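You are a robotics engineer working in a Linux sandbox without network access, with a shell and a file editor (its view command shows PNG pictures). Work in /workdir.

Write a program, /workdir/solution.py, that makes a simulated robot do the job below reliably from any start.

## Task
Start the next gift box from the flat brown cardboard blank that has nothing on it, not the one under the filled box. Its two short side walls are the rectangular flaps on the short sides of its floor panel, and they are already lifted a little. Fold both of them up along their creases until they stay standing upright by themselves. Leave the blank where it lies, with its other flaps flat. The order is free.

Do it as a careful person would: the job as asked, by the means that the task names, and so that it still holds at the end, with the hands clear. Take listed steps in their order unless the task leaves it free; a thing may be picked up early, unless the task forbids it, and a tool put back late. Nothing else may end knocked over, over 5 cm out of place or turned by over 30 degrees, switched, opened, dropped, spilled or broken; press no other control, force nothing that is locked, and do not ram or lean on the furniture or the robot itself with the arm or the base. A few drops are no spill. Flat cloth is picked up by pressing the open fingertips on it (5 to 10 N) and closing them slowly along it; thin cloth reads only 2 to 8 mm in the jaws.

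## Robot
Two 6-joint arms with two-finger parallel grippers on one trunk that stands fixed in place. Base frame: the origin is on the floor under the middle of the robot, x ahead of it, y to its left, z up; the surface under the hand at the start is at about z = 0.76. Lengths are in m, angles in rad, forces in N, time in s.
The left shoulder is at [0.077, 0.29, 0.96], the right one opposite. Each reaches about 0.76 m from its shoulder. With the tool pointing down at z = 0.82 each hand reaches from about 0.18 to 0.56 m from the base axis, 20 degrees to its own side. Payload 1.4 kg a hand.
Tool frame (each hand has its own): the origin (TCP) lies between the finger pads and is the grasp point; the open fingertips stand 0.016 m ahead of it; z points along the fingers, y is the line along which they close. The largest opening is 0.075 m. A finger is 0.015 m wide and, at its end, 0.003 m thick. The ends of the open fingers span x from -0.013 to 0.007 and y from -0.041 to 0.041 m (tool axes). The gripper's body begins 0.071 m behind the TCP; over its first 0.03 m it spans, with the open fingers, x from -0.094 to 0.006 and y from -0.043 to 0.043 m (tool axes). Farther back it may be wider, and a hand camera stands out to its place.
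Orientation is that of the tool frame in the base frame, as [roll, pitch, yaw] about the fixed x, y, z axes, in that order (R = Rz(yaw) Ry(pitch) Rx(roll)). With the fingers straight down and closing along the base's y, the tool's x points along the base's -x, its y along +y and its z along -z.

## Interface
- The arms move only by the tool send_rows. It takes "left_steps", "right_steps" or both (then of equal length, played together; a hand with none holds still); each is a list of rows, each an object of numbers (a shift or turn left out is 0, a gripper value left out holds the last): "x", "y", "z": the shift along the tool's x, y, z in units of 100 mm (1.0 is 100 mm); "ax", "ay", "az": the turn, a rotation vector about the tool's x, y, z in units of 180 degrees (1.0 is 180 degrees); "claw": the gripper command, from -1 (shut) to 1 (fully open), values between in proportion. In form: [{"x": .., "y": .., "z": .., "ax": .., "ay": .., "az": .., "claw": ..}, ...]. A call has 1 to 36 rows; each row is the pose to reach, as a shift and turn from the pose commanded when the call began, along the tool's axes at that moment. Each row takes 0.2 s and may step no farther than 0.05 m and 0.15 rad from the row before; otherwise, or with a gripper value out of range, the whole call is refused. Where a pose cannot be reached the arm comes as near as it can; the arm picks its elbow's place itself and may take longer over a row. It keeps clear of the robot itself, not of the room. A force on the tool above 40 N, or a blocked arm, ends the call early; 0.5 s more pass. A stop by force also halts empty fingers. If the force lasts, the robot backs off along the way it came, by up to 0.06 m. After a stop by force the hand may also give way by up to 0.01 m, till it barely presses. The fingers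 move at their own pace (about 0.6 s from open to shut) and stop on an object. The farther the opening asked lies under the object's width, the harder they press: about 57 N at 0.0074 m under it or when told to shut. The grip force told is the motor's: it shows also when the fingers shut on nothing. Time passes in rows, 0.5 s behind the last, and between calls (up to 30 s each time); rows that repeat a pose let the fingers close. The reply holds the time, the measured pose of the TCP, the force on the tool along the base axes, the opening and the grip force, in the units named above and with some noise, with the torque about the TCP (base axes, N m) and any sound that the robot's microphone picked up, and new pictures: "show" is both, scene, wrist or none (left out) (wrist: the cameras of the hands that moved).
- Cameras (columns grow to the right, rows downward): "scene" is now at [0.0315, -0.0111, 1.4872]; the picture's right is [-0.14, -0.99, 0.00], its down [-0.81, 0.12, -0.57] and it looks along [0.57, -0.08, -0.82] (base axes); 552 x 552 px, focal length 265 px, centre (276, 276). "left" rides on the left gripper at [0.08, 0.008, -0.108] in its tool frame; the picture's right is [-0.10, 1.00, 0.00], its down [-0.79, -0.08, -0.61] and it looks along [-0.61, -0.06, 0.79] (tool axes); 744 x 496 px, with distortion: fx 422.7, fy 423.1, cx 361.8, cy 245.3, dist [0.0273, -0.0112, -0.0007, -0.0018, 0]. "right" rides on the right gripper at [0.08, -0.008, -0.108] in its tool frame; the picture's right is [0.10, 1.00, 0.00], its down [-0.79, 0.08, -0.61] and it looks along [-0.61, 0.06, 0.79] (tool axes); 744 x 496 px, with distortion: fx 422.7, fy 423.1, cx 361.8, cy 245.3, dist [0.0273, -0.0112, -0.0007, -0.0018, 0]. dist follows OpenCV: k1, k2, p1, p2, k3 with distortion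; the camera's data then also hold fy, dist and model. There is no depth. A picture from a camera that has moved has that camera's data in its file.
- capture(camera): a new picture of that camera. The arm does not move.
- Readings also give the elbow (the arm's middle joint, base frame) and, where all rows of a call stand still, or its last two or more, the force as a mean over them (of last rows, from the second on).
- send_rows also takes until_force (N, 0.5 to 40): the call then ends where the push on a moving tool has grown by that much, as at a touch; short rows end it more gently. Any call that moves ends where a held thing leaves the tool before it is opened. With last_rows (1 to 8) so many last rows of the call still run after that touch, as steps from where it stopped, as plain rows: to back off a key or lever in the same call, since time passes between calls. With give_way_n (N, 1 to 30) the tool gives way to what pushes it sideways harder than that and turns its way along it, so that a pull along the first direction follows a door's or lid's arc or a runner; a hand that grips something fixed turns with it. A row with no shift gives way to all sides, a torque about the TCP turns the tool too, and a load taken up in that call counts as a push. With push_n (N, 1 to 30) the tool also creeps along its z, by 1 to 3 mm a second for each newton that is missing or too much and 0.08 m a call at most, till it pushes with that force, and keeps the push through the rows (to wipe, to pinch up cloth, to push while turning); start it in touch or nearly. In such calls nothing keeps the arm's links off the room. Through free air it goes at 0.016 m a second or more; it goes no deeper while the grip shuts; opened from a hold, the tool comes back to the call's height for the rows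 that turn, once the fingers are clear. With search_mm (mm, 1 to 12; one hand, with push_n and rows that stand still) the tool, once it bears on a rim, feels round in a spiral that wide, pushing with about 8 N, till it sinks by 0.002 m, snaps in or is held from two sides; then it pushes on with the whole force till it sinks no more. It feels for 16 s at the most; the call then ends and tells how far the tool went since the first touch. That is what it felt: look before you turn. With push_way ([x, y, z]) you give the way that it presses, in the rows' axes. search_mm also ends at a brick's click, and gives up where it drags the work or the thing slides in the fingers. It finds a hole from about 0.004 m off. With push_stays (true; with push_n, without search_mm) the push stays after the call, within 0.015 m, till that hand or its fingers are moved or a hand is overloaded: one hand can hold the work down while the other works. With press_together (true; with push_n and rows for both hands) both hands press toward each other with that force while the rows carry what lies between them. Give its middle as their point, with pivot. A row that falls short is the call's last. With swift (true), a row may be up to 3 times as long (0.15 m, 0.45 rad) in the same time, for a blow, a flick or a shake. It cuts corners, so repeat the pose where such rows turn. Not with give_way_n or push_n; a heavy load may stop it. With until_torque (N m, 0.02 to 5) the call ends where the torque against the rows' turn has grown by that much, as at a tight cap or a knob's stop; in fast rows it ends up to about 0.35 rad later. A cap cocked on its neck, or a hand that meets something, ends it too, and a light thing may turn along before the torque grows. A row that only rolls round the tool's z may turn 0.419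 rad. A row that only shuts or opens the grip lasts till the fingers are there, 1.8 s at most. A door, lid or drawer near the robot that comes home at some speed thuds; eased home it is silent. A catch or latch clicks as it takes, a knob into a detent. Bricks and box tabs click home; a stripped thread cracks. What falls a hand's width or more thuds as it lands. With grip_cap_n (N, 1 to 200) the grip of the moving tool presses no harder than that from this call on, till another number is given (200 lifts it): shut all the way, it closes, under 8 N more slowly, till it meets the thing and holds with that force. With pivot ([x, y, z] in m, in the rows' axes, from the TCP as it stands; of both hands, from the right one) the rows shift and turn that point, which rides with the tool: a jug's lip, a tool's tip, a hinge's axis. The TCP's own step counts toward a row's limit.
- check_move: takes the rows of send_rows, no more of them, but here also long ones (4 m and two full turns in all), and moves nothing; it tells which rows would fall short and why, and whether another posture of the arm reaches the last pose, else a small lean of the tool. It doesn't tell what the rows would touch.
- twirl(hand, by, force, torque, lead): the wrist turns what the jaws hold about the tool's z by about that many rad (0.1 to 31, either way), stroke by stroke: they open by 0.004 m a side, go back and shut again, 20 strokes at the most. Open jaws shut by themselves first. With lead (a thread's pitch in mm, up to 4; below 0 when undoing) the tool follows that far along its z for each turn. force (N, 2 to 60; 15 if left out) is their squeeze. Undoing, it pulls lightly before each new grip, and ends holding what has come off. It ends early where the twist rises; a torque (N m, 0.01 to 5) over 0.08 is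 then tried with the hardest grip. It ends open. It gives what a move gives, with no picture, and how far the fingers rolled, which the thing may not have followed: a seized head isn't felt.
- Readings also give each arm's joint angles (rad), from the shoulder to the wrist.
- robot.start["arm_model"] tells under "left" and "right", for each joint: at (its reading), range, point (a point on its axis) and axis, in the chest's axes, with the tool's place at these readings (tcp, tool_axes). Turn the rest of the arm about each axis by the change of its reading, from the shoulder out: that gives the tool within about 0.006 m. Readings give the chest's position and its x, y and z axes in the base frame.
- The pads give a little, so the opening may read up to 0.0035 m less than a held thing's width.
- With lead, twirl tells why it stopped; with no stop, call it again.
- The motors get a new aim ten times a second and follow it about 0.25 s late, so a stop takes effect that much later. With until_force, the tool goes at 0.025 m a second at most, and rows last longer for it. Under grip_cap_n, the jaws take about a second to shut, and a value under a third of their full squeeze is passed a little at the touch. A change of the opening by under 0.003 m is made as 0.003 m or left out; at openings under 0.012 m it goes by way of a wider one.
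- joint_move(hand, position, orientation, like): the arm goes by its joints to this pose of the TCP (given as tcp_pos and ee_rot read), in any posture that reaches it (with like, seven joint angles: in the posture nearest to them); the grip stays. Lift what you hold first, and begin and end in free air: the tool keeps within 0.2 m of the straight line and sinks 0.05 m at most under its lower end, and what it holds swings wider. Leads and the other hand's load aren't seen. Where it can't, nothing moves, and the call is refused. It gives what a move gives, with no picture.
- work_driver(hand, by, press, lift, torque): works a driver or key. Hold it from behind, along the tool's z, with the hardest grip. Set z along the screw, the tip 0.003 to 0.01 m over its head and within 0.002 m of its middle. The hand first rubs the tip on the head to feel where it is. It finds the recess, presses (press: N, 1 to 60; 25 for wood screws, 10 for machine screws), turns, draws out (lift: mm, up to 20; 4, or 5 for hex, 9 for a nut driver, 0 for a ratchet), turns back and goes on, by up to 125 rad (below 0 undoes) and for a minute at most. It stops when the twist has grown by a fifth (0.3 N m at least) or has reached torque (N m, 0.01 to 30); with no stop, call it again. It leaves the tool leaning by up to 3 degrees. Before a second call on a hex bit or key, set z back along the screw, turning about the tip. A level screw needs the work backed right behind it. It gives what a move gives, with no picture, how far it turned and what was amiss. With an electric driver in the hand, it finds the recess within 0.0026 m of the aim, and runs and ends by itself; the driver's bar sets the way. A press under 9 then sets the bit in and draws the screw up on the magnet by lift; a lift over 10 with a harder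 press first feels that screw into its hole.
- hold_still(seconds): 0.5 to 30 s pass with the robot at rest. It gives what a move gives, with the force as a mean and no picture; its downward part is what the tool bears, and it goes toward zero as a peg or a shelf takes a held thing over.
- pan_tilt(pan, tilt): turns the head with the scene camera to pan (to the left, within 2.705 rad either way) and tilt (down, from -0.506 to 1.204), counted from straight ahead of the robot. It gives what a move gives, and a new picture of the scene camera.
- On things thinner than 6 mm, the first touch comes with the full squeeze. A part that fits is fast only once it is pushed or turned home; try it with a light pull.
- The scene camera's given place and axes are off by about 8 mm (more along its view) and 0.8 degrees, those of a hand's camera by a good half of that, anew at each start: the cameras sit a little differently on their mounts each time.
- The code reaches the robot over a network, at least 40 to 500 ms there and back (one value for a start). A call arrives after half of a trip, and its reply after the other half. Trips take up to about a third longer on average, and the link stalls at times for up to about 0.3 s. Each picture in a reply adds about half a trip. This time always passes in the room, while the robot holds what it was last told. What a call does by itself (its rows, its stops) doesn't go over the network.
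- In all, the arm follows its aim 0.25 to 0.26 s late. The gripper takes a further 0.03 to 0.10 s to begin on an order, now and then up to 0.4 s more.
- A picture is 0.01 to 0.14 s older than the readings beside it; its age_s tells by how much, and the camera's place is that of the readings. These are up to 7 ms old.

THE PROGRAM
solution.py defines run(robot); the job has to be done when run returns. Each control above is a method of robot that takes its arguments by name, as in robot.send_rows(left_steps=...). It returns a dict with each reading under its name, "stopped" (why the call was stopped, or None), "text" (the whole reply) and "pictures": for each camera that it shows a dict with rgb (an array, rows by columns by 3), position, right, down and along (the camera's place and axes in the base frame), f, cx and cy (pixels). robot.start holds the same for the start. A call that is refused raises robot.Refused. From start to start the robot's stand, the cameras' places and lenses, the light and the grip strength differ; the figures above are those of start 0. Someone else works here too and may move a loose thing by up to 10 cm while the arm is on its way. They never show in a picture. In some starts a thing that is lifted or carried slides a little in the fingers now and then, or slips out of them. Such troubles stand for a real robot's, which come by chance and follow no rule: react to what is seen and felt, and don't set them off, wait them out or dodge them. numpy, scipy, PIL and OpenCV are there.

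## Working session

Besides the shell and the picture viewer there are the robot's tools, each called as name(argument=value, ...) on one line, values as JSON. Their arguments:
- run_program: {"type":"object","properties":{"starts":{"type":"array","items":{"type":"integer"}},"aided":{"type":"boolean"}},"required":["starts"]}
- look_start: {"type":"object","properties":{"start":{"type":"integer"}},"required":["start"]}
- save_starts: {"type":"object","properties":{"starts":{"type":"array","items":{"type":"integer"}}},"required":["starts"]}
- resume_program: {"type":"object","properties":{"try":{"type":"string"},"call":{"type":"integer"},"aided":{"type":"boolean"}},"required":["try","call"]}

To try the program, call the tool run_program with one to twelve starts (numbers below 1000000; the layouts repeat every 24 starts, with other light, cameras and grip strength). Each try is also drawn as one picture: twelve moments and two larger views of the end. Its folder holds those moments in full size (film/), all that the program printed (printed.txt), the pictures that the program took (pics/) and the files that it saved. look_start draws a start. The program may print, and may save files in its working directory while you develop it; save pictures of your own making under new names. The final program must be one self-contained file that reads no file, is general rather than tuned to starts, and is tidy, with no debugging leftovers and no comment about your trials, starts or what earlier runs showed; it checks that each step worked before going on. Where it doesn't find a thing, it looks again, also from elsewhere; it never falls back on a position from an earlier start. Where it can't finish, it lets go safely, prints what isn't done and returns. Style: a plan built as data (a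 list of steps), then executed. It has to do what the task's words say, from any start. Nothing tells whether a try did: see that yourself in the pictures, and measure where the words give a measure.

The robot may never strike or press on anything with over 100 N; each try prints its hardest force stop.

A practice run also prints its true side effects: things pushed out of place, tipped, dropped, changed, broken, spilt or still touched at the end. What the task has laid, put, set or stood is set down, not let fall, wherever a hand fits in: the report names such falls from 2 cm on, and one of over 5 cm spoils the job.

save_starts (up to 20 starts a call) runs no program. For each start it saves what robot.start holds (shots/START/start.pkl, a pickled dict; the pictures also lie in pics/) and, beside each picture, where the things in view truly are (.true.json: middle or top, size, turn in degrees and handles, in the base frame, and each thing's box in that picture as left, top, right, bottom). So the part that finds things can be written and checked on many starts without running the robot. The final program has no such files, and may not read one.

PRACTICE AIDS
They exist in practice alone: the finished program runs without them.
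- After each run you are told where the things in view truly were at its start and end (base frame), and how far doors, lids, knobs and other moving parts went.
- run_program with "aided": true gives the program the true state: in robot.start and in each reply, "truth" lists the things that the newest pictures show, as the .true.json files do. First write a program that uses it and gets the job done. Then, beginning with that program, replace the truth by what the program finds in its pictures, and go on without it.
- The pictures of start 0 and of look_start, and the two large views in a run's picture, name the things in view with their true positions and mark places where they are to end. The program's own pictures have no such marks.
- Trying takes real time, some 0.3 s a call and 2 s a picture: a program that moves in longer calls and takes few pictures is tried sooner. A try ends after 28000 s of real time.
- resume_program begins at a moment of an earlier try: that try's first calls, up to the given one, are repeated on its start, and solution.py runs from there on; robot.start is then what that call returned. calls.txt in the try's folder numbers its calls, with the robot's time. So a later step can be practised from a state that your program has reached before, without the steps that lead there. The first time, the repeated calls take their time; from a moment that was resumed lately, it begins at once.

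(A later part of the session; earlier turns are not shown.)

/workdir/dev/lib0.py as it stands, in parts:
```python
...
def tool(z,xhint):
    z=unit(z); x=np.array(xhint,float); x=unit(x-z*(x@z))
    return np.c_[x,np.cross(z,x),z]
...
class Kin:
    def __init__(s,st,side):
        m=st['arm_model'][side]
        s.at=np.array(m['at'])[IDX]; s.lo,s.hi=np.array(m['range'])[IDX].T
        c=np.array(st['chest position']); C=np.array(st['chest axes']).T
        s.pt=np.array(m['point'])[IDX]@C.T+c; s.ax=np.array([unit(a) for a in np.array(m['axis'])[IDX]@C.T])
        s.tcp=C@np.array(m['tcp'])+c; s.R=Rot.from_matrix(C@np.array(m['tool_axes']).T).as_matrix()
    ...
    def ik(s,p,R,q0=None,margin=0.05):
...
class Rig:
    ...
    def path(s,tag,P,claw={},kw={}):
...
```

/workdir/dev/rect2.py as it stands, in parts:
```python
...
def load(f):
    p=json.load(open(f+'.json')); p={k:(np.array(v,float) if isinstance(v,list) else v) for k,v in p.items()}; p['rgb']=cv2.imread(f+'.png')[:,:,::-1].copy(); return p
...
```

View /workdir/dev/v.png

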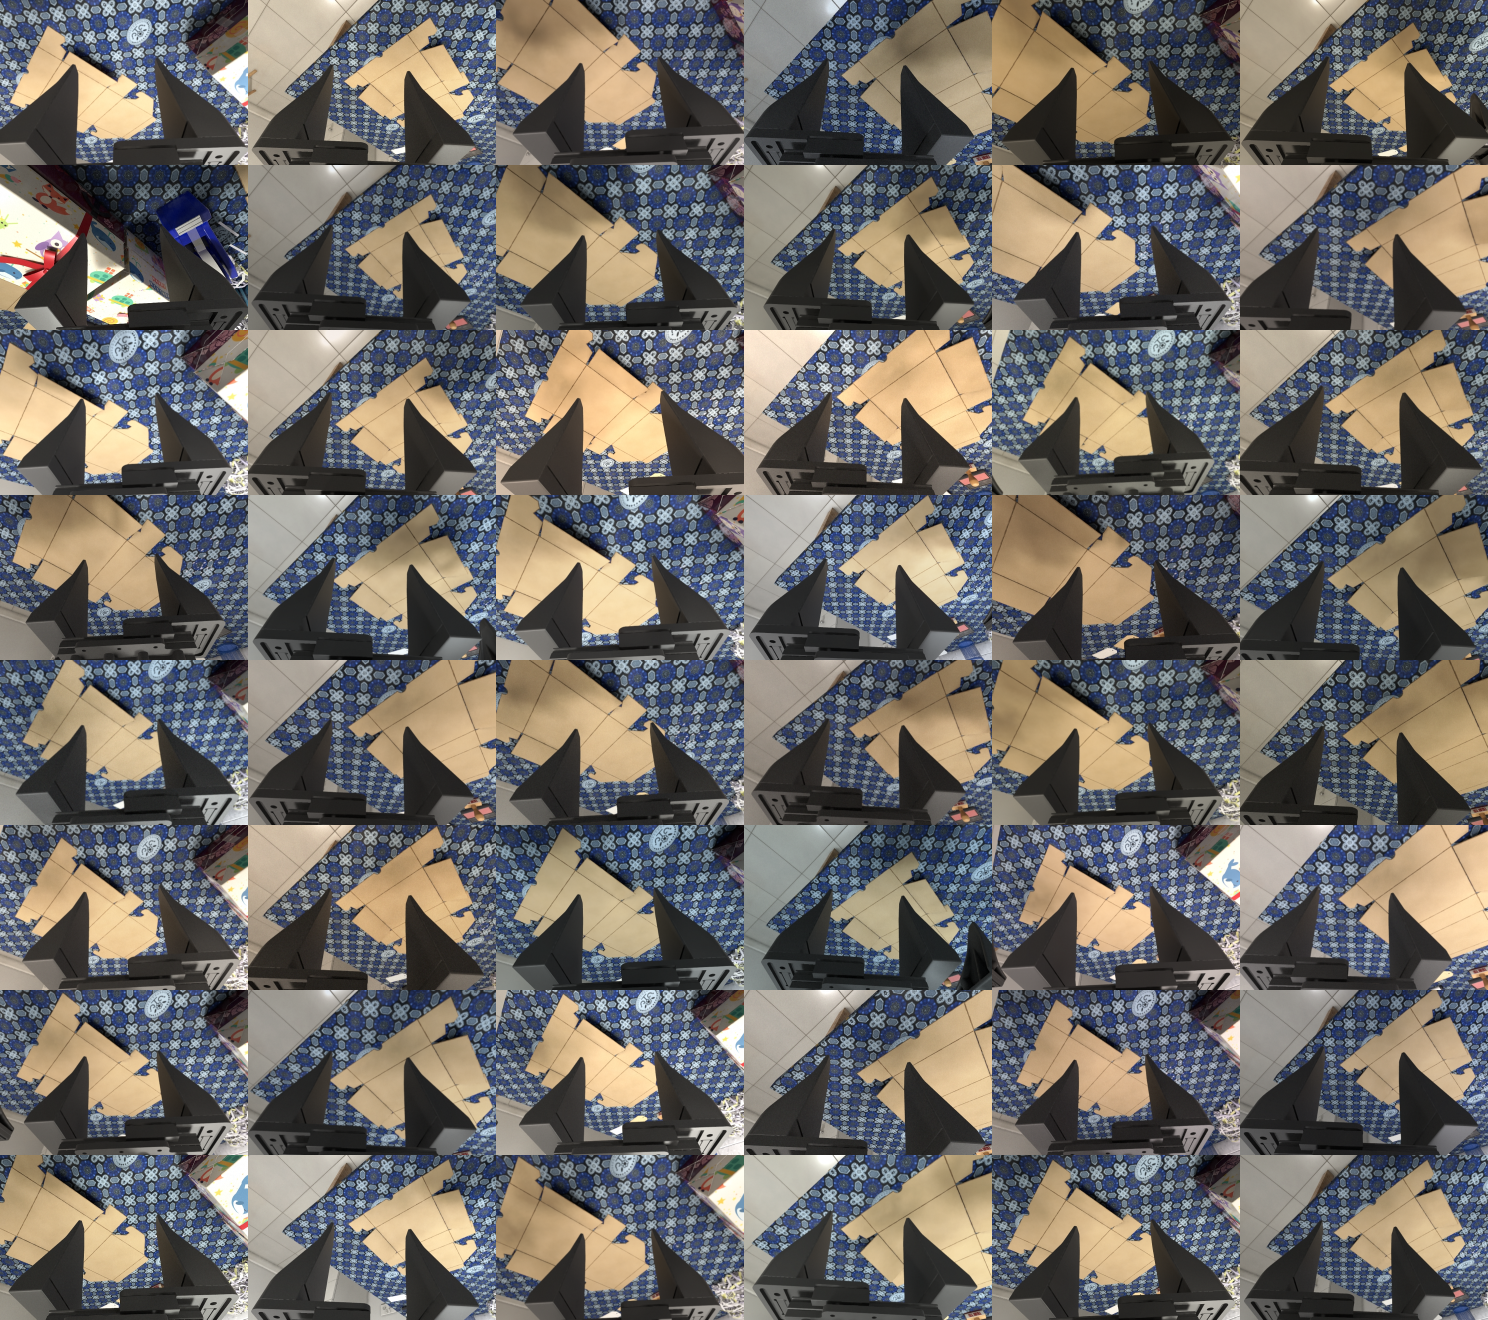

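```bash
cd /workdir; cat > dev/vis.py <<'E'
import cv2
import numpy as np
from scipy.spatial.transform import Rotation

UP = np.array([0.0, 0.0, 1.0])
TABLE_Z = 0.761

# The blank in its own frame: origin in the middle of the floor panel, x along
# the floor's long sides, y toward the lid, z up. Outlines are in millimetres.
HINGE_X = 0.089
WALL_HEIGHT = 0.062
WALL_HALF_WIDTH = 0.067
WALL_SIGN = {"left": -1, "right": 1}
HALF_OUTLINE = [
    (0, -121.5), (6.5, -124), (9, -130.5), (148, -130.5), (148, -91), (138, -86),
    (124, -91), (119, -72), (89, -72), (89, 71), (113, 71), (116, 77), (124, 72), (151, 71), (151, 129),
    (85, 130.5), (107, 162), (119, 164), (119, 150), (124, 147), (137, 151),
    (140, 158), (140, 206), (85, 263), (83, 267), (80, 283), (74, 290), (0, 290)]
HALF_CREASES = [
    ((0, -68.5), (89, -68.5)), ((0, 68.5), (89, 68.5)), ((0, 130.5), (85, 130.5)),
    ((0, 267), (83, 267)), ((89, -130), (89, -72)), ((89, -67), (89, 67)),
    ((89, 71), (89, 129)), ((85, 132), (85, 263))]

# The shut hand in the tool frame, as sections (z, least x, most x, half y) in millimetres.
HAND_SECTIONS = [(16, -8, 7, 3), (-8, -25, 7, 6), (-25, -44, 7, 12), (-47, -80, 7, 23),
                 (-55, -94, 7, 24), (-56, -94, 7, 46), (-75, -94, 7, 46)]


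def unit(v):
    return np.asarray(v, float) / np.linalg.norm(v)


def turn(rotvec):
    return cv2.Rodrigues(np.asarray(rotvec, float))[0]


def turn_vector(matrix):
    return Rotation.from_matrix(matrix).as_rotvec()


def pose(rotation, position):
    matrix = np.eye(4)
    matrix[:3, :3], matrix[:3, 3] = rotation, position
    return matrix


def apply(matrix, points):
    return np.asarray(points) @ matrix[:3, :3].T + matrix[:3, 3]


inverse = np.linalg.inv


def on_table(points_mm):
    points = np.array(points_mm, float) / 1000
    return np.concatenate([points, np.zeros(points.shape[:-1] + (1,))], axis=-1)


def spread(segments, spacing=0.004):
    """Points along the segments, away from their ends, and the direction at each."""
    points, directions = [], []
    for a, b in segments:
        count = int(np.linalg.norm(b - a) / spacing)
        for share in (np.arange(1, count) / count if count > 1 else []):
            points.append(a + (b - a) * share)
            directions.append(unit(b - a))
    return np.array(points), np.array(directions)


def build():
    global OUTLINE, CREASES, RIM_MARKS, CREASE_MARKS, WALL_MARKS, WALL_CORNERS
    OUTLINE = on_table(HALF_OUTLINE + [(-x, y) for x, y in HALF_OUTLINE[-2:0:-1]])
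    CREASES = np.concatenate([on_table(HALF_CREASES), on_table(HALF_CREASES) * [-1, 1, 1]])
    RIM_MARKS = spread(zip(OUTLINE, np.roll(OUTLINE, -1, axis=0)))
    CREASE_MARKS = spread(CREASES)
    WALL_CORNERS = np.array([[x, y, 0] for x, y in [(0, -WALL_HALF_WIDTH), (WALL_HEIGHT, -WALL_HALF_WIDTH),
                                                    (WALL_HEIGHT, WALL_HALF_WIDTH), (0, WALL_HALF_WIDTH)]])
    WALL_MARKS = spread(zip(WALL_CORNERS, WALL_CORNERS[1:]), 0.003)


build()
HAND = np.array([[(x, y, z) for x in (x0, x1) for y in (-half, half)]
                 for z, x0, x1, half in HAND_SECTIONS]) / 1000


def wall_frame(wall, angle):
    """A wall in the blank's frame: x from crease to free edge, z out of its brown face."""
    sign, c, s = WALL_SIGN[wall], np.cos(angle), np.sin(angle)
    return pose([[sign * c, 0, -sign * s], [0, 1, 0], [s, 0, c]], [sign * HINGE_X, 0, 0])


def ramp(value, zero, one):
    return np.clip((value - zero) / (one - zero), 0, 1)


def card_map(rgb):
    """Per pixel, 1 where it shows the card's brown inner face and 0 elsewhere."""
    smooth = cv2.GaussianBlur(rgb.astype(np.float32), (0, 0), 1.0)
    red, green, blue = np.log(smooth + 20).transpose(2, 0, 1)
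    brown = ramp(red - blue, 0.03, 0.2) * ramp(red - green, 0.42, 0.28)
    sure = smooth[..., 1][(brown > 0.9) & (green - blue > 0.14) & (smooth[..., 1] > 60)]
    level = np.median(sure) if sure.size else 255
    return (brown * ramp(smooth[..., 1], 0.35 * level, 0.55 * level)).astype(np.float32)


class View:
    """An undistorted picture with its card map and the camera's given pose."""

    def __init__(self, picture, tool=None, gap=0.0):
        self.lens = np.array([[picture["f"], 0, picture["cx"]],
                              [0, picture.get("fy", picture["f"]), picture["cy"]], [0, 0, 1.0]])
        distortion = np.array(picture.get("dist", np.zeros(5)), float)
        rgb = cv2.undistort(np.ascontiguousarray(picture["rgb"]), self.lens, distortion)
        self.rgb = rgb
        axes = np.column_stack([picture["right"], picture["down"], picture["along"]])
        self.camera = pose(Rotation.from_matrix(axes).as_matrix(), picture["position"])
        self.card = card_map(rgb)
        self.shade = np.log(cv2.GaussianBlur(rgb[..., 1].astype(np.float32), (0, 0), 1.0) + 20)
        self.shape = self.card.shape
        inside = cv2.undistort(np.ones(self.shape, np.float32), self.lens, distortion) > 0.99
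        self.known = cv2.erode(inside.astype(np.uint8), np.ones((5, 5))).astype(np.float32)
        if tool is not None:
            hand = np.zeros(self.shape, np.uint8)
            for sg in ((-1,1) if gap else (0,)):
                H=HAND.copy()
                if sg: H[...,1]=np.where(H[...,1]*sg>0,H[...,1],0)+sg*gap/2; H[-2:,:,1]=np.sign(HAND[-2:,:,1])*0.065
                for piece in zip(H, H[1:]):
                    pixels = self.project(inverse(tool) @ self.camera, np.concatenate(piece))
                    cv2.fillConvexPoly(hand, cv2.convexHull(pixels.astype(np.int32)), 1)
            near_hand = cv2.distanceTransform(1 - hand, cv2.DIST_L2, 3) < 30
            self.known[near_hand & (self.card < 0.5)] = 0

    def project(self, camera, points):
        local = apply(inverse(camera), points)
        return (local[..., :2] / np.maximum(local[..., 2:], 1e-3)) * np.diag(self.lens)[:2] + self.lens[:2, 2]

    def fill(self, canvas, camera, corners, value):
        """Draws a flat polygon, cut off where it passes behind the camera."""
        depth = apply(inverse(camera), corners)[:, 2] - 0.01
        kept = []
        for a, b, da, db in zip(corners, np.roll(corners, -1, axis=0), depth, np.roll(depth, -1)):
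            if da > 0:
                kept.append(a)
            if da * db < 0:
                kept.append(a + (b - a) * da / (da - db))
        if len(kept) > 2:
            pixels = self.project(camera, np.array(kept))
            cv2.fillPoly(canvas, [np.round(pixels * 8).astype(np.int32)], value, shift=3)

    def render(self, camera, angles):
        """The card map that the blank would give."""
        canvas = np.zeros(self.shape, np.uint8)
        self.fill(canvas, camera, OUTLINE, 1)
        for wall in sorted(angles, key=lambda name: WALL_SIGN[name] * camera[0, 3]):
            frame = wall_frame(wall, angles[wall])
            brown_face = apply(inverse(frame), camera[:3, 3])[2] > 0
            self.fill(canvas, camera, apply(frame, WALL_CORNERS), int(brown_face))
        return canvas.astype(np.float32)


def sample(image, pixels):
    pixels = pixels.astype(np.float32)
    return cv2.remap(image, pixels[..., 0], pixels[..., 1], cv2.INTER_LINEAR)


def marks(angles):
    """All edge marks of the blank: points, directions and the part that each belongs to."""
    groups = [RIM_MARKS, CREASE_MARKS]
    for wall in WALL_SIGN:
        frame = wall_frame(wall, angles[wall])
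        groups.append((apply(frame, WALL_MARKS[0]), WALL_MARKS[1] @ frame[:3, :3].T))
    parts = np.repeat(["rim", "crease", *WALL_SIGN], [len(points) for points, _ in groups])
    return np.concatenate([g[0] for g in groups]), np.concatenate([g[1] for g in groups]), parts


def behind_wall(points, eye, frame):
    a, b = apply(inverse(frame), points), apply(inverse(frame), eye)
    crosses = (a[:, 2] * b[2] < 0) & (np.abs(a[:, 2]) > 1e-5)
    hit = a + (b - a) * (a[:, 2:] / np.where(crosses, a[:, 2] - b[2], 1)[:, None])
    return crosses & (hit[:, 0] > 0) & (hit[:, 0] < WALL_HEIGHT) & (np.abs(hit[:, 1]) < WALL_HALF_WIDTH)


def match_edges(view, camera, angles, reach):
    """Seeks each visible mark's edge or crease within `reach` pixels across it.

    Gives the marks' numbers, their normals, the pixels found and whether each was found.
    """
    points, directions, parts = marks(angles)
    pixels = view.project(camera, points)
    along = view.project(camera, points + 1e-4 * directions) - pixels
    normals = along[:, ::-1] * [1, -1] / np.maximum(np.linalg.norm(along, axis=1), 1e-9)[:, None]
    half = 4
    window = np.arange(-half, half + 1)
    across = pixels[:, None] + normals[:, None] * window[:, None]
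    drawn = sample(view.render(camera, angles), across)
    before, after = drawn[:, :half - 1].mean(axis=1), drawn[:, half + 2:].mean(axis=1)
    crease = (parts == "crease") & (np.minimum(before, after) > 0.9)
    step = (parts != "crease") & (np.abs(before - after) > 0.9)
    visible = (crease | step) & (sample(view.known, across).min(axis=1) > 0.99)
    visible &= apply(inverse(camera), points)[:, 2] > 0.03
    for wall, angle in angles.items():
        visible &= ~behind_wall(points, camera[:3, 3], wall_frame(wall, angle))
    chosen = np.flatnonzero(visible)
    if not chosen.size:
        return chosen, normals[:0], pixels[:0], np.zeros(0, bool)
    normals = (normals * np.where(before < after, -1, 1)[:, None])[chosen]
    offsets = np.arange(-reach - half, reach + half + 1)
    line = pixels[chosen, None] + normals[:, None] * offsets[:, None]
    card, shade, known = (np.lib.stride_tricks.sliding_window_view(sample(image, line), len(window), axis=1)
                          for image in (view.card, view.shade, view.known))
    fall = card[..., :half].mean(axis=2) - card[..., half + 1:].mean(axis=2)
    dip = np.minimum(shade[..., 0], shade[..., -1]) - shade[..., half]
    dip = dip * np.minimum(card[..., 0], card[..., -1])
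    strength = np.where(crease[chosen, None], np.tanh(dip / 0.08), fall) * (known.min(axis=2) > 0.99)
    shifts = offsets[half:-half]
    best = np.argmax(strength * (1 - 0.3 * np.abs(shifts) / (reach + 4)), axis=1)
    rows = np.arange(len(chosen))
    darkness = np.maximum(np.minimum(shade[rows, best, :1], shade[rows, best, -1:]) - shade[rows, best], 0)
    fine = np.where(crease[chosen], darkness @ window / (darkness.sum(axis=1) + 1e-9),
                    card[rows, best].sum(axis=1) - half - 0.5)
    found = pixels[chosen] + normals * (shifts[best] + fine)[:, None]
    return chosen, normals, found, strength[rows, best] > 0.45


class Fit:
    """The camera's pose in the blank's frame and both wall angles, fitted to a view's edges."""

    def __init__(self, view, camera, angles, slack, reaches):
        self.view, self.guess, self.guess_angles = view, camera, angles
        x = np.zeros(8)
        for reach in reaches:
            chosen, normals, found, good = match_edges(view, *self.state(x), reach)

            def misfit(x):
                camera, angles = self.state(x)
                return ((view.project(camera, marks(angles)[0][chosen]) - found) * normals).sum(axis=1)

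            for _ in range(3):
                error = misfit(x)
                slope = np.column_stack([(misfit(x + 1e-5 * e) - error) / 1e-5 for e in np.eye(8)])
                scale = max(reach / 4, 0.8)
                weight = good / (1 + (error / scale) ** 2) ** 2 / (10 * scale ** 2)
                information = slope.T @ (slope * weight[:, None]) + np.diag(1 / slack ** 2)
                x = x - np.linalg.solve(information, slope.T @ (weight * error) + x / slack ** 2)
        self.camera, self.angles = self.state(x)
        self.x = x
        self.doubt = np.sqrt(np.diag(inverse(information)))
        hits = good & (np.abs(misfit(x)) < 2)
        self.hits, self.share = int(hits.sum()), hits.sum() / max(len(hits), 1)
        self.dbg = chosen, normals, found, good, misfit(x)

    def state(self, x):
        camera = pose(turn(x[3:6]) @ self.guess[:3, :3], self.guess[:3, 3] + x[:3])
        return camera, {wall: self.guess_angles[wall] + change for wall, change in zip(WALL_SIGN, x[6:])}
E
cat > dev/vt.py <<'E'
import sys,pickle,json,time; sys.path.insert(0,'/workdir/dev')
from vis import *
np.set_printoptions(precision=1,suppress=True,linewidth=200)
def toolpose(r,s): return pose(Rotation.from_euler('xyz',r[s+'_ee_rot']).as_matrix(),r[s+'_tcp_pos'])
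def draw(fit):
    v=fit.view; im=v.rgb[:,:,::-1].copy(); im[v.known<0.5]=im[v.known<0.5]//2+np.array([0,60,0],'uint8')
    P=v.project(fit.camera,marks(fit.angles)[0])
    ch,n,f,g,e=fit.dbg
    for p,gg,ee in zip(P[ch],g,e): cv2.circle(im,(int(p[0]+.5),int(p[1]+.5)),1,(0,255,0) if gg and abs(ee)<2 else (0,0,255),-1)
    return im
def trueblank(i):
    for c in ['scene','left','right']:
        for t in json.load(open(f'/workdir/shots/{i}/pics/000_{c}.true.json'))['things']:
            if t['name']=='flat box blank': return pose(turn([0,0,np.radians(t['yaw'])]),t['centre'])
    return pose(turn([0,0,np.radians(-45)]),[0.502,-0.021,0.761])
if __name__=='__main__':
    ims=[];keep=[]
    for i in range(24):
        s=pickle.load(open(f'shots/{i}/start.pkl','rb')); B=trueblank(i)
        for side in ('left','right'):
            T=toolpose(s,side); v=View(s['pictures'][side],T,0.075); t=time.time()
            f=Fit(v,inverse(B)@v.camera,dict(left=0.5236,right=0.5236),np.array([.03,.03,.02,.1,.1,.1,.1,.1]),[40,40,30,20,12,8,4,3])
            m=inverse(T)@v.camera
            tcp=(f.camera@inverse(m))[:3,3]-(inverse(B)@T)[:3,3]
            print(i,side[0],f.hits,round(f.share,2),'dcam',B[:3,:3]@f.x[:3]*1e3,'drot',np.degrees(B[:3,:3]@f.x[3:6]),'dtcp',B[:3,:3]@tcp*1e3,'ang',np.degrees(list(f.angles.values())),'mount',m[:3,3]*1e3,round(time.time()-t,2))
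            ims.append(draw(f)); keep.append((i,side,f.camera,f.share))
    pickle.dump(keep,open('dev/fits.pkl','wb'))
    cv2.imwrite('dev/v.png',np.vstack([np.hstack(ims[k*2:k*2+2]) for k in (0,1,9)]))
E
python3 dev/vt.py
```

```text
0 l 457 0.93 dcam [10.5  7.2 -4.9] drot [ 0.2  0.9 -0.1] dtcp [ 8.9  7.3 -6.1] ang [29.6 30. ] mount [  80.1    6.9 -107.6] 0.05
0 r 491 0.97 dcam [-3.9  3.4 -5.1] drot [-2.  -1.4 -2.4] dtcp [-1.1 -3.8 -3.3] ang [31.7 28.2] mount [  79.2   -7.8 -107.9] 0.06
1 l 391 0.94 dcam [  8.6 -10.3   3.9] drot [0.4 1.7 5.5] dtcp [ 5.7 -2.1  1.6] ang [31.  25.7] mount [  78.7    7.7 -107.7] 0.06
1 r 339 0.9 dcam [14.3 -5.1  3.1] drot [-3.2  4.5 -2.8] dtcp [  5.8 -15.   -3.1] ang [29.5 28.4] mount [  80.5   -7.4 -108. ] 0.05
2 l 373 0.93 dcam [ 9.3 -0.8  3.3] drot [0.4 3.8 4. ] dtcp [ 2.3  5.5 -1.9] ang [30.4 26.9] mount [  80.2    6.8 -108.2] 0.05
2 r 384 0.93 dcam [ 8.1 -3.4 -6.8] drot [-0.3 -0.1 -1.1] dtcp [ 8.5 -5.5 -6.7] ang [31.2 28.7] mount [  79.3   -7.8 -108.1] 0.06
3 l 4 0.13 dcam [-1.1 -0.6  0.3] drot [-0.6 -0.  -0.3] dtcp [-1.1 -2.   0.4] ang [30. 30.] mount [  80.7    7.1 -107.9] 0.03
3 r 402 0.96 dcam [ 4.1 -3.3  2.1] drot [-3.   1.5  1.7] dtcp [ 0.9 -6.8 -0.4] ang [32.8 28.2] mount [  78.8   -8.4 -108.2] 0.06
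4 l 392 0.95 dcam [ 1.5 -3.2  7.3] drot [0.5 3.4 2.3] dtcp [-4.6  0.8  2.7] ang [30.7 26.4] mount [  78.9    8.1 -108. ] 0.05
4 r 466 0.95 dcam [-5.7 -2.5  0.2] drot [ 0.4 -0.5 -1.8] dtcp [-4.5 -4.4  1. ] ang [33.7 28.7] mount [  80.3   -7.6 -108.3] 0.04
5 l 334 0.89 dcam [-4.3 -2.9  1. ] drot [-0.  -2.  -0.4] dtcp [-0.7 -3.5  3.8] ang [30.2 26.2] mount [  80.4    7.1 -107.9] 0.04
5 r 367 0.98 dcam [ -3.8   3.7 -11.2] drot [ 0.5 -3.1  1.6] dtcp [ 1.6  7.  -6.8] ang [29.8 28.7] mount [  79.1   -8.  -108.3] 0.03
6 l 339 0.88 dcam [0.3 5.7 5.5] drot [ 1.4  1.1 -2.3] dtcp [-2.1  5.1  3.8] ang [30.2 29.2] mount [  79.1    6.7 -107.9] 0.04
6 r 367 0.95 dcam [ 9.  -4.4 -0.5] drot [-1.2  3.5 -1.1] dtcp [ 2.4 -8.3 -5.4] ang [32.5 29. ] mount [  79.6   -7.  -108.1] 0.04
7 l 416 0.98 dcam [ 8.7 -1.4 -6.9] drot [-1.4  2.  -1.1] dtcp [ 4.8 -5.5 -9.2] ang [30.8 30. ] mount [  80.3    8.8 -107.7] 0.06
7 r 464 0.95 dcam [-5.5  3.2 -0.7] drot [-1.3 -1.7 -2.2] dtcp [-2.  -2.4  1.7] ang [35.6 28.3] mount [  80.    -8.8 -108.1] 0.06
8 l 403 0.96 dcam [-1.8  4.2 11.7] drot [-0.4  1.2 -0.3] dtcp [-4.1  3.2 10.1] ang [30.2 30. ] mount [  80.4    8.7 -107.5] 0.05
8 r 418 0.9 dcam [10.6 -2.1 -6.1] drot [-1.7 -0.6  2. ] dtcp [11.4 -2.4 -5.6] ang [33.9 27.8] mount [  80.2   -8.4 -108.2] 0.05
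9 l 432 0.95 dcam [-6.1  4.7  7.6] drot [-1.6 -1.7 -1.6] dtcp [-3.3 -0.6 10.3] ang [30.8 26.8] mount [  79.4    8.8 -107.8] 0.06
9 r 437 0.93 dcam [-1.6  1.  -5.6] drot [ 0.3 -0.6 -1.9] dtcp [-0.2 -1.1 -4.7] ang [33.7 28.4] mount [  80.7   -7.7 -107.9] 0.05
10 l 399 0.93 dcam [4.2 4.  6.5] drot [ 1.2  1.2 -2.4] dtcp [1.5 2.9 4.6] ang [30.2 27.1] mount [  81.     7.5 -107.7] 0.05
10 r 519 0.96 dcam [-15.5   8.8  -4. ] drot [ 3.4 -3.1 -2.8] dtcp [-9.2 11.   1. ] ang [33.9 28.4] mount [  79.    -8.6 -108.5] 0.07
11 l 351 0.94 dcam [-3.6 -7.7 -2.8] drot [ 1.4 -0.1 -0.3] dtcp [-3.4 -5.4 -2.8] ang [30.6 26.3] mount [  79.2    8.5 -107.8] 0.05
11 r 385 0.93 dcam [ 4.7 -9.7 -4.6] drot [1.  2.8 1.4] dtcp [-0.9 -5.8 -8.2] ang [29.6 28.8] mount [  80.7   -7.4 -108.4] 0.06
12 l 505 0.97 dcam [-3.  -7.1 -0.3] drot [ 0.3 -2.4  1.1] dtcp [ 1.5 -5.   3.1] ang [30. 30.] mount [  79.1    8.1 -107.9] 0.04
12 r 414 0.99 dcam [-1.6  0.5 -3.8] drot [-0.4 -2.1  1.1] dtcp [ 2.2  1.3 -0.9] ang [29.7 28.9] mount [  80.4   -7.5 -108.3] 0.04
13 l 414 0.95 dcam [-6.2  0.6 -1.1] drot [-0.  -2.2 -0.5] dtcp [-2.2 -0.2  2.1] ang [30.6 26.6] mount [  80.3    7.1 -107.4] 0.04
13 r 443 0.92 dcam [-0.7 -3.6  3. ] drot [-1.6 -0.6  3.6] dtcp [-0.3 -1.7  3.5] ang [29.3 29.4] mount [  79.1   -8.  -108.4] 0.07
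14 l 413 0.93 dcam [-12.3  -5.6  -1.1] drot [-0.2 -4.   0.6] dtcp [-4.7 -5.1  4.7] ang [30.  26.9] mount [  79.3    8.5 -107.6] 0.05
14 r 327 0.97 dcam [-3.3  7.5 -9.4] drot [-1.8 -1.7 -2.3] dtcp [ 0.2  0.7 -7.1] ang [30.3 29. ] mount [  80.6   -7.7 -108.2] 0.05
15 l 483 0.95 dcam [ 6.7 -3.8  8.1] drot [1.2 2.9 2.2] dtcp [1.5 1.6 4. ] ang [30.2 30. ] mount [  80.1    8.7 -107.7] 0.07
15 r 462 0.93 dcam [ 1.   0.  -8.1] drot [ 1.8 -0.4  0.2] dtcp [ 1.6  3.6 -7.3] ang [32.7 28. ] mount [  80.5   -8.6 -108.5] 0.06
16 l 450 0.96 dcam [ 0.2 -4.3 -0.3] drot [ 1.9 -0.4  0.6] dtcp [1.  0.1 0.1] ang [30.4 30. ] mount [  80.7    8.2 -107.7] 0.06
16 r 379 0.94 dcam [-7.8  3.1  3.1] drot [-1.  -1.2 -1.7] dtcp [-5.3 -1.3  4.7] ang [32.2 28.9] mount [  79.7   -8.8 -108.2] 0.06
17 l 487 0.96 dcam [7.5 7.8 0.4] drot [ 0.7  1.2 -4.7] dtcp [ 4.5  2.7 -1.4] ang [30. 30.] mount [  80.6    8.2 -107.6] 0.07
17 r 340 0.94 dcam [-2.1 12.8  0. ] drot [-1.  -0.7 -3.8] dtcp [-0.5  5.6  0.9] ang [29.8 28.9] mount [  79.9   -8.4 -108.1] 0.06
18 l 504 0.96 dcam [-6.8 -8.1  3.4] drot [ 0.7 -2.4  2. ] dtcp [-2.  -3.8  6.8] ang [30.1 29.8] mount [  79.1    7.1 -108.1] 0.04
18 r 390 0.91 dcam [ 6.7 -4.9 -1.5] drot [-2.5  1.5  0.9] dtcp [ 3.7 -8.5 -3.9] ang [29.3 28.6] mount [  79.4   -6.9 -107.8] 0.04
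19 l 541 0.96 dcam [-6.4 -4.1  0.9] drot [-1.  -2.4 -0.6] dtcp [-2.  -6.9  4.6] ang [30.  29.9] mount [  80.9    7.7 -107.8] 0.05
19 r 267 0.97 dcam [ 4.7 -4.3 -7.4] drot [-0.9  1.5  0.3] dtcp [ 1.8 -5.7 -9.5] ang [30.  29.3] mount [  79.4   -8.5 -108.1] 0.05
20 l 475 0.97 dcam [-2.6  5.8  9.3] drot [ 1.8  0.9 -1.8] dtcp [-4.6  6.5  7.8] ang [30.2 30. ] mount [  80.2    6.9 -107.6] 0.06
20 r 495 0.96 dcam [ 3.1  1.5 -5.3] drot [ 1.2 -1.2 -2.7] dtcp [ 5.6  0.  -3.5] ang [35.  28.7] mount [  78.6   -8.  -108.1] 0.06
21 l 439 0.92 dcam [3.2 0.1 2.3] drot [0.9 0.8 0.7] dtcp [1.7 2.8 1. ] ang [30.2 26.3] mount [  78.6    8.1 -107.9] 0.06
21 r 533 0.97 dcam [ -6.3  -1.1 -10.9] drot [-1.6 -3.7  2.3] dtcp [ 0.2 -0.7 -5.8] ang [34.5 28.4] mount [  80.4   -7.3 -108.2] 0.06
22 l 422 0.92 dcam [-10.    3.    9.4] drot [ 1.9  2.4 -1.8] dtcp [-14.8   4.1   5.9] ang [30.  27.7] mount [  78.4    8.3 -106.4] 0.05
22 r 343 0.95 dcam [ 14.9 -12.4   7.6] drot [-1.6  3.6  1.4] dtcp [  7.6 -13.5   2.4] ang [30.2 28.7] mount [  80.6   -7.7 -108.3] 0.05
23 l 497 0.96 dcam [ 1.1 -2.5 -0.3] drot [3.2 0.3 0.2] dtcp [ 0.5  3.8 -0.9] ang [30.4 29.9] mount [  79.8    6.7 -107.6] 0.06
23 r 506 0.96 dcam [-14.2   3.9  -2.6] drot [ 2.7 -2.6 -1.4] dtcp [-9.2  6.9  1.5] ang [34.  28.8] mount [  78.9   -7.4 -108. ] 0.06
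```

View /workdir/dev/v.png

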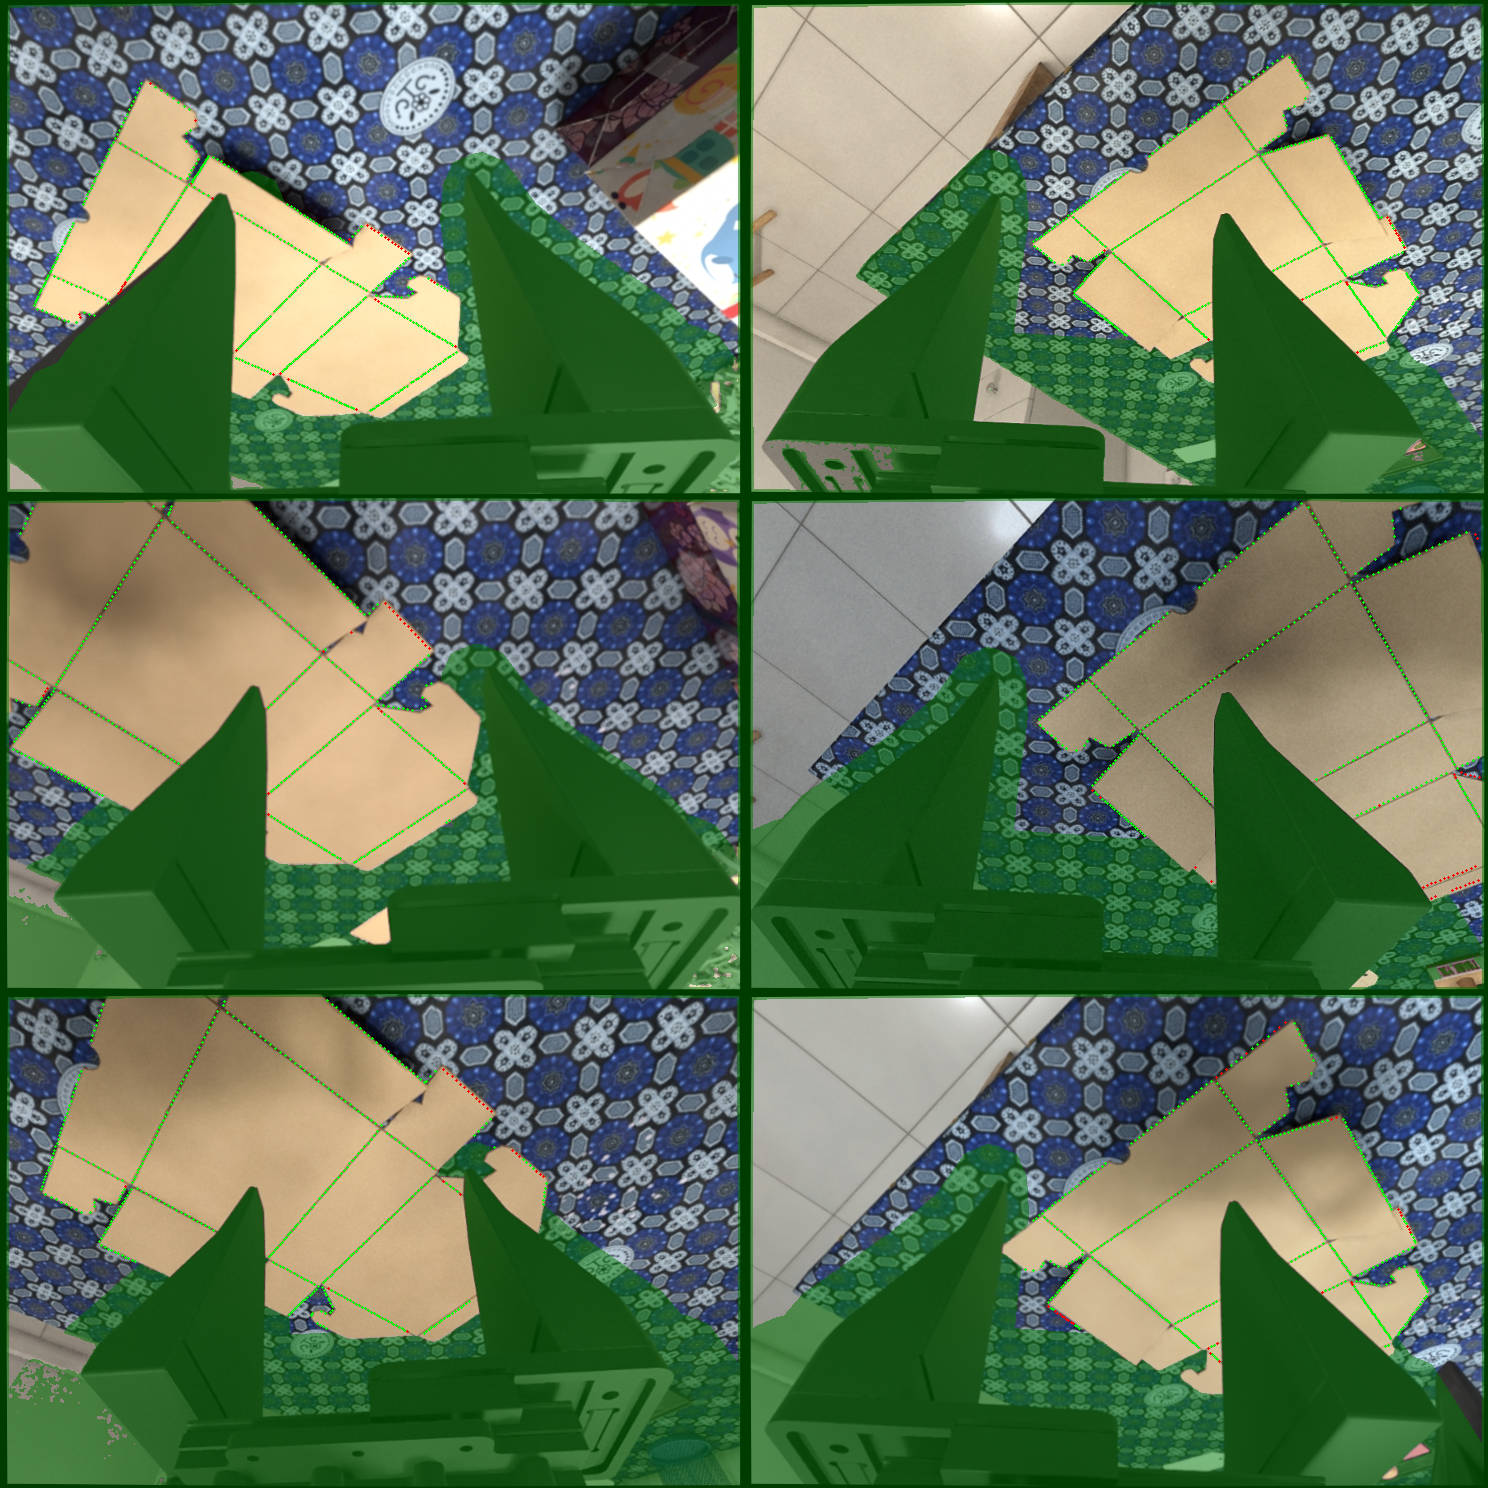

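```bash
cd /workdir; cat > dev/ba.py <<'E'
import sys; sys.path.insert(0,'/workdir/dev')
import vis; from vt import *
from scipy.optimize import least_squares
from scipy.sparse import lil_matrix
import glob,os
fits=[f for f in pickle.load(open('dev/fits.pkl','rb')) if f[3]>0.8]
views=[]
for i,side,cam,_ in fits:
    s=pickle.load(open(f'shots/{i}/start.pkl','rb')); v=View(s['pictures'][side],toolpose(s,side),0.075); v.rgb=None; views.append([v,cam])
log=pickle.load(open('runs/005_start0/log.pkl','rb')); B=trueblank(0); A30=dict(left=0.5236,right=0.5236)
for tag,cmd,r in log:
    if tag=='view':
        for side,p in r['pictures'].items():
            v=View(p,toolpose(r,side),0.075); f=Fit(v,inverse(B)@v.camera,A30,np.array([.03,.03,.02,.1,.1,.1,1e-4,1e-4]),[40,40,30,20,12,8,4,3]); print(f.share,f.hits)
            if f.share>0.75: views.append([v,f.camera])
O0=np.array(vis.HALF_OUTLINE,float); C0=np.array(vis.HALF_CREASES,float)
def counts(segs,sp): return [max(int(np.linalg.norm(b-a)/sp),1) for a,b in segs]
def pts(segs,cn): return np.concatenate([a+(b-a)*(np.arange(1,c)/c)[:,None] for (a,b),c in zip(segs,cn)])
def geom(O,C,W):
    OUT=on_table([tuple(x) for x in O]+[(-x,y) for x,y in O[-2:0:-1]]); CR=np.concatenate([on_table(C),on_table(C)*[-1,1,1]])
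    h,w=W[0]/1e3,W[1]/1e3; WC=np.array([[0,-w,0],[h,-w,0],[h,w,0],[0,w,0]])
    return list(zip(OUT,np.roll(OUT,-1,0))),list(CR),list(zip(WC,WC[1:]))
W0=np.array([62,67,0.0])
for it in range(2):
    vis.HALF_OUTLINE=[tuple(x) for x in O0]; vis.HALF_CREASES=C0; vis.WALL_HEIGHT=W0[0]/1e3; vis.WALL_HALF_WIDTH=W0[1]/1e3; vis.build()
    G=geom(O0,C0,W0); cn=[counts(G[0],.004),counts(G[1],.004),counts(G[2],.003)]
    obs=[]
    for v,cam in views:
        ch,n,f,g=match_edges(v,cam,A30,6); obs.append((ch[g],n[g],f[g]))
    nO,nC=O0.size,C0.size; nm=nO+nC+3
    def unpack(x): return O0+x[:nO].reshape(O0.shape),C0+x[nO:nO+nC].reshape(C0.shape),W0+x[nO+nC:nm]
    po=np.full(O0.shape,1.0); po[0,0]=po[-1,0]=1e3
    pc=np.full(C0.shape,0.3); pc[5,:,0]=1e2; pc[:4,0,0]=1e3
    pri=np.r_[po.ravel(),pc.ravel(),.3,.3,.3]
    def res(x):
        O,C,W=unpack(x); G=geom(O,C,W); wp=pts(G[2],cn[2])
        P=np.concatenate([pts(G[0],cn[0]),pts(G[1],cn[1])]+[apply(wall_frame(w,0.5236),wp)+[0,0,W[2]/1e3] for w in WALL_SIGN])
        out=[]
        for k,((v,cam),(ch,n,f)) in enumerate(zip(views,obs)):
            y=x[nm+6*k:nm+6*k+6]*1e-3; c=pose(turn(y[3:])@cam[:3,:3],cam[:3,3]+y[:3])
            out.append(((v.project(c,P[ch])-f)*n).sum(1))
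        return np.concatenate(out+[x[:nm]*pri])
    N=sum(len(o[0]) for o in obs); S=lil_matrix((N+nm,nm+6*len(views)),dtype=int); S[:,:nm]=1; a=0
    for k,o in enumerate(obs): S[a:a+len(o[0]),nm+6*k:nm+6*k+6]=1; a+=len(o[0])
    r=least_squares(res,np.zeros(nm+6*len(views)),jac_sparsity=S,loss='soft_l1',f_scale=0.7,max_nfev=25,x_scale='jac')
    O0,C0,W0=unpack(r.x); print('med',np.median(np.abs(r.fun[:N])),np.median(np.abs(res(0*r.x)[:N])))
    for k,vw in enumerate(views):
        y=r.x[nm+6*k:nm+6*k+6]*1e-3; vw[1]=pose(turn(y[3:])@vw[1][:3,:3],vw[1][:3,3]+y[:3])
print(np.round(O0,1).tolist()); print(np.round(C0,1).tolist()); print(W0)
E
time python3 dev/ba.py
cat > dev/tips.py <<'E'
import sys; sys.path.insert(0,'/workdir/dev')
from vt import *
for side in ('left','right'):
  out=[]
  for i in range(24):
    s=pickle.load(open(f'shots/{i}/start.pkl','rb')); T=toolpose(s,side); v=View(s['pictures'][side],T,0.075)
    m=inverse(T)@v.camera; p=v.project(m,np.array([[0.006,-0.039 if side=='left' else 0.039,0.016]]))[0]
    x,y=int(p[0]),int(p[1]); w=v.card[y-35:y+35,x-35:x+35]
    if w[:5].mean()<0.95: continue
    d=cv2.morphologyEx((w<0.5).astype('uint8'),cv2.MORPH_OPEN,np.ones((5,5))); n,l=cv2.connectedComponents(d); k=np.bincount(l[-1][l[-1]>0]).argmax()
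    ys,xs=np.nonzero(l==k); t=ys.min(); out.append((xs[ys<t+4].mean()-35+x-p[0],t-35+y-p[1],v.lens[0,0]))
  out=np.array(out); print(side,out[:,:2].T,out.mean(0),out.std(0))
E
python3 dev/tips.py
```

```text
0.9517241379310345 414
0.8701298701298701 335
0.8293413173652695 277
0.9230769230769231 324
0.9211267605633803 327
0.915129151291513 248
med 0.1729846016635462 0.2716622710476593
med 0.17066141185616318 0.1706499227195149
[[0.0, -121.5], [6.5, -124.0], [8.9, -130.7], [148.4, -129.3], [148.6, -90.3], [138.2, -84.6], [124.2, -90.4], [118.6, -72.0], [89.3, -70.2], [89.0, 69.3], [113.0, 70.4], [115.2, 62.9], [122.7, 74.5], [153.0, 70.2], [153.0, 128.9], [83.5, 129.0], [107.5, 162.7], [119.2, 165.3], [118.4, 150.0], [124.1, 146.8], [136.9, 151.5], [141.2, 158.0], [141.2, 206.4], [84.5, 262.5], [83.2, 267.0], [82.2, 283.8], [74.7, 289.6], [0.0, 289.9]]
[[[0.0, -68.5], [89.2, -68.5]], [[-0.0, 68.3], [88.8, 68.2]], [[-0.0, 130.3], [84.9, 130.3]], [[-0.0, 265.1], [82.9, 265.4]], [[88.7, -129.9], [88.7, -71.9]], [[89.0, -66.7], [89.0, 66.1]], [[88.8, 70.8], [88.9, 128.8]], [[85.1, 131.6], [85.1, 262.5]]]
[60.6 66.7 -0.9]
left [[  6.7 -10.5  13.6   1.7   6.3   7.3  -1.9  13.2   0.7 -10.4   3.7   8.4   0.2  -6.3   5.    7.2  -2.1  -6.7  -2.5]
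 [-10.9   0.7  10.9  -0.5  -3.9  -7.7  -3.4  15.5  -5.    2.5   4.   -2.1   3.4  -3.4  -1.1  -3.6   5.7  -3.5   9.1]] [  1.8   0.3 422.7] [6.9 6.4 0. ]
right [[  5.6   8.8  29.6  -2.1  17.4  -6.    6.1   5.3  15.6  14.8 -11.9  11.4   3.5   0.    7.1   8.3 -20.7   6.2  12.5  11.6  16.4  -9.9]
 [ 10.5  -8.  -12.4   0.4   4.3   6.6   4.7   1.5 -16.1   3.6   9.6  13.9  -3.1  -3.3  13.5   7.2   0.5   0.6 -11.6  18.4 -15.9  15.1]] [  5.9   1.8 422.7] [10.9  9.8  0. ]
real	0m23.693s
user	0m29.628s
sys	0m1.070s
```

```bash
cd /workdir; cat > dev/reach.py <<'E'
exec(open('dev/lib0.py').read())
import sys; sys.path.insert(0,'dev'); from vis import HAND
st=pickle.load(open('shots/0/start.pkl','rb')); k=Kin(st,'right')
u=unit([1,-1,0]); v=unit([1,1,0]); H=HAND.reshape(-1,3)-[0,0,0.016]
for c in [(0.502,-0.021),(0.467,0.014),(0.431,0.05)]:
  c=np.array([*c,0.761]); print(c)
  for roll in (0,45,90):
    x=-v*np.cos(np.radians(roll))-u*np.sin(np.radians(roll))
    for off in (-0.02,-0.04):
      line=f' roll {roll} off {off}: '
      for b in (0,10,20,30,40):
        best=None
        for a in (30,25,20,15,10,5,0,-10):
            R=tool(-Z-u*np.tan(np.radians(a))+v*np.tan(np.radians(b)),x); q=None; ok=True
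            for d,h in [(0.075,0.07),(0.075,0.012),(-0.005,0.05)]:
                q=k.ik(c+u*(0.089+d)+v*off+Z*h-0.016*R[:,2],R,q,0.1)
                if q is None or q[2]<0.4: ok=False;break
            if ok:
                P=H@R.T; best=(a,round(P[16:,2].min()*1e3),round(((np.array([0.093,0,-0.134])@R.T)[2]-0.016)*1e3)); break
        line+=f' b{b}:{best}'
      print(line)
E
python3 dev/reach.py
```

```text
[ 0.502 -0.021  0.761]
 roll 0 off -0.02:  b0:None b10:None b20:(-10, 56, 77) b30:(10, 50, 53) b40:(25, 29, 30)
 roll 0 off -0.04:  b0:None b10:None b20:(0, 64, 78) b30:(15, 46, 53) b40:(30, 24, 31)
 roll 45 off -0.02:  b0:None b10:None b20:(-10, 58, 76) b30:(10, 39, 79) b40:(20, 22, 65)
 roll 45 off -0.04:  b0:None b10:None b20:(0, 55, 88) b30:(15, 36, 82) b40:(25, 20, 68)
 roll 90 off -0.02:  b0:None b10:None b20:(0, 52, 110) b30:(15, 19, 115) b40:(25, -2, 105)
 roll 90 off -0.04:  b0:None b10:(-10, 61, 98) b20:(5, 44, 117) b30:(15, 19, 115) b40:(30, -8, 107)
[0.467 0.014 0.761]
 roll 0 off -0.02:  b0:None b10:None b20:(5, 61, 78) b30:(20, 41, 53) b40:(30, 24, 31)
 roll 0 off -0.04:  b0:None b10:(-10, 61, 98) b20:(15, 51, 76) b30:(25, 35, 53) b40:(30, 24, 31)
 roll 45 off -0.02:  b0:None b10:None b20:(5, 52, 93) b30:(20, 33, 85) b40:(30, 17, 69)
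 roll 45 off -0.04:  b0:None b10:(-10, 67, 92) b20:(10, 50, 98) b30:(25, 30, 87) b40:(30, 17, 69)
 roll 90 off -0.02:  b0:None b10:(-10, 61, 98) b20:(10, 37, 123) b30:(25, 4, 122) b40:(30, -8, 107)
 roll 90 off -0.04:  b0:None b10:(5, 55, 123) b20:(15, 28, 127) b30:(30, -4, 124) b40:(30, -8, 107)
[0.431 0.05  0.761]
 roll 0 off -0.02:  b0:None b10:(-10, 61, 98) b20:(20, 46, 75) b30:(30, 30, 52) b40:(30, 24, 31)
 roll 0 off -0.04:  b0:None b10:(5, 65, 99) b20:(25, 41, 73) b30:(30, 30, 52) b40:(30, 24, 31)
 roll 45 off -0.02:  b0:None b10:(-10, 67, 92) b20:(15, 46, 101) b30:(30, 27, 88) b40:(30, 17, 69)
 roll 45 off -0.04:  b0:None b10:(5, 62, 110) b20:(25, 34, 104) b30:(30, 27, 88) b40:(30, 17, 69)
 roll 90 off -0.02:  b0:None b10:(10, 46, 130) b20:(25, 11, 134) b30:(30, -4, 124) b40:(30, -8, 107)
 roll 90 off -0.04:  b0:(-10, 69, 100) b10:(15, 37, 135) b20:(30, 2, 136) b30:(30, -4, 124) b40:(30, -8, 107)
```

save_starts(starts=[24,25,26,27,28,29,30,31,32,33,34,35,36,37,38,39,40,41,42,51])

```text
shots/24: start.pkl, pics/000_scene.true.json, pics/000_right.true.json, pics/000_left.true.json
shots/25: start.pkl, pics/000_scene.true.json, pics/000_right.true.json, pics/000_left.true.json
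shots/26: start.pkl, pics/000_scene.true.json, pics/000_right.true.json, pics/000_left.true.json
shots/27: start.pkl, pics/000_scene.true.json, pics/000_right.true.json, pics/000_left.true.json
shots/28: start.pkl, pics/000_scene.true.json, pics/000_right.true.json, pics/000_left.true.json
shots/29: start.pkl, pics/000_scene.true.json, pics/000_right.true.json, pics/000_left.true.json
shots/30: start.pkl, pics/000_scene.true.json, pics/000_right.true.json, pics/000_left.true.json
shots/31: start.pkl, pics/000_scene.true.json, pics/000_right.true.json, pics/000_left.true.json
shots/32: start.pkl, pics/000_scene.true.json, pics/000_right.true.json, pics/000_left.true.json
shots/33: start.pkl, pics/000_scene.true.json, pics/000_right.true.json, pics/000_left.true.json
shots/34: start.pkl, pics/000_scene.true.json, pics/000_right.true.json, pics/000_left.true.json
shots/35: start.pkl, pics/000_scene.true.json, pics/000_right.true.json, pics/000_left.true.json
shots/36: start.pkl, pics/000_scene.true.json, pics/000_right.true.json, pics/000_left.true.json
shots/37: start.pkl, pics/000_scene.true.json, pics/000_right.true.json, pics/000_left.true.json
shots/38: start.pkl, pics/000_scene.true.json, pics/000_right.true.json, pics/000_left.true.json
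shots/39: start.pkl, pics/000_scene.true.json, pics/000_right.true.json, pics/000_left.true.json
shots/40: start.pkl, pics/000_scene.true.json, pics/000_right.true.json, pics/000_left.true.json
shots/41: start.pkl, pics/000_scene.true.json, pics/000_right.true.json, pics/000_left.true.json
shots/42: start.pkl, pics/000_scene.true.json, pics/000_right.true.json, pics/000_left.true.json
shots/51: start.pkl, pics/000_scene.true.json, pics/000_right.true.json, pics/000_left.true.json
```

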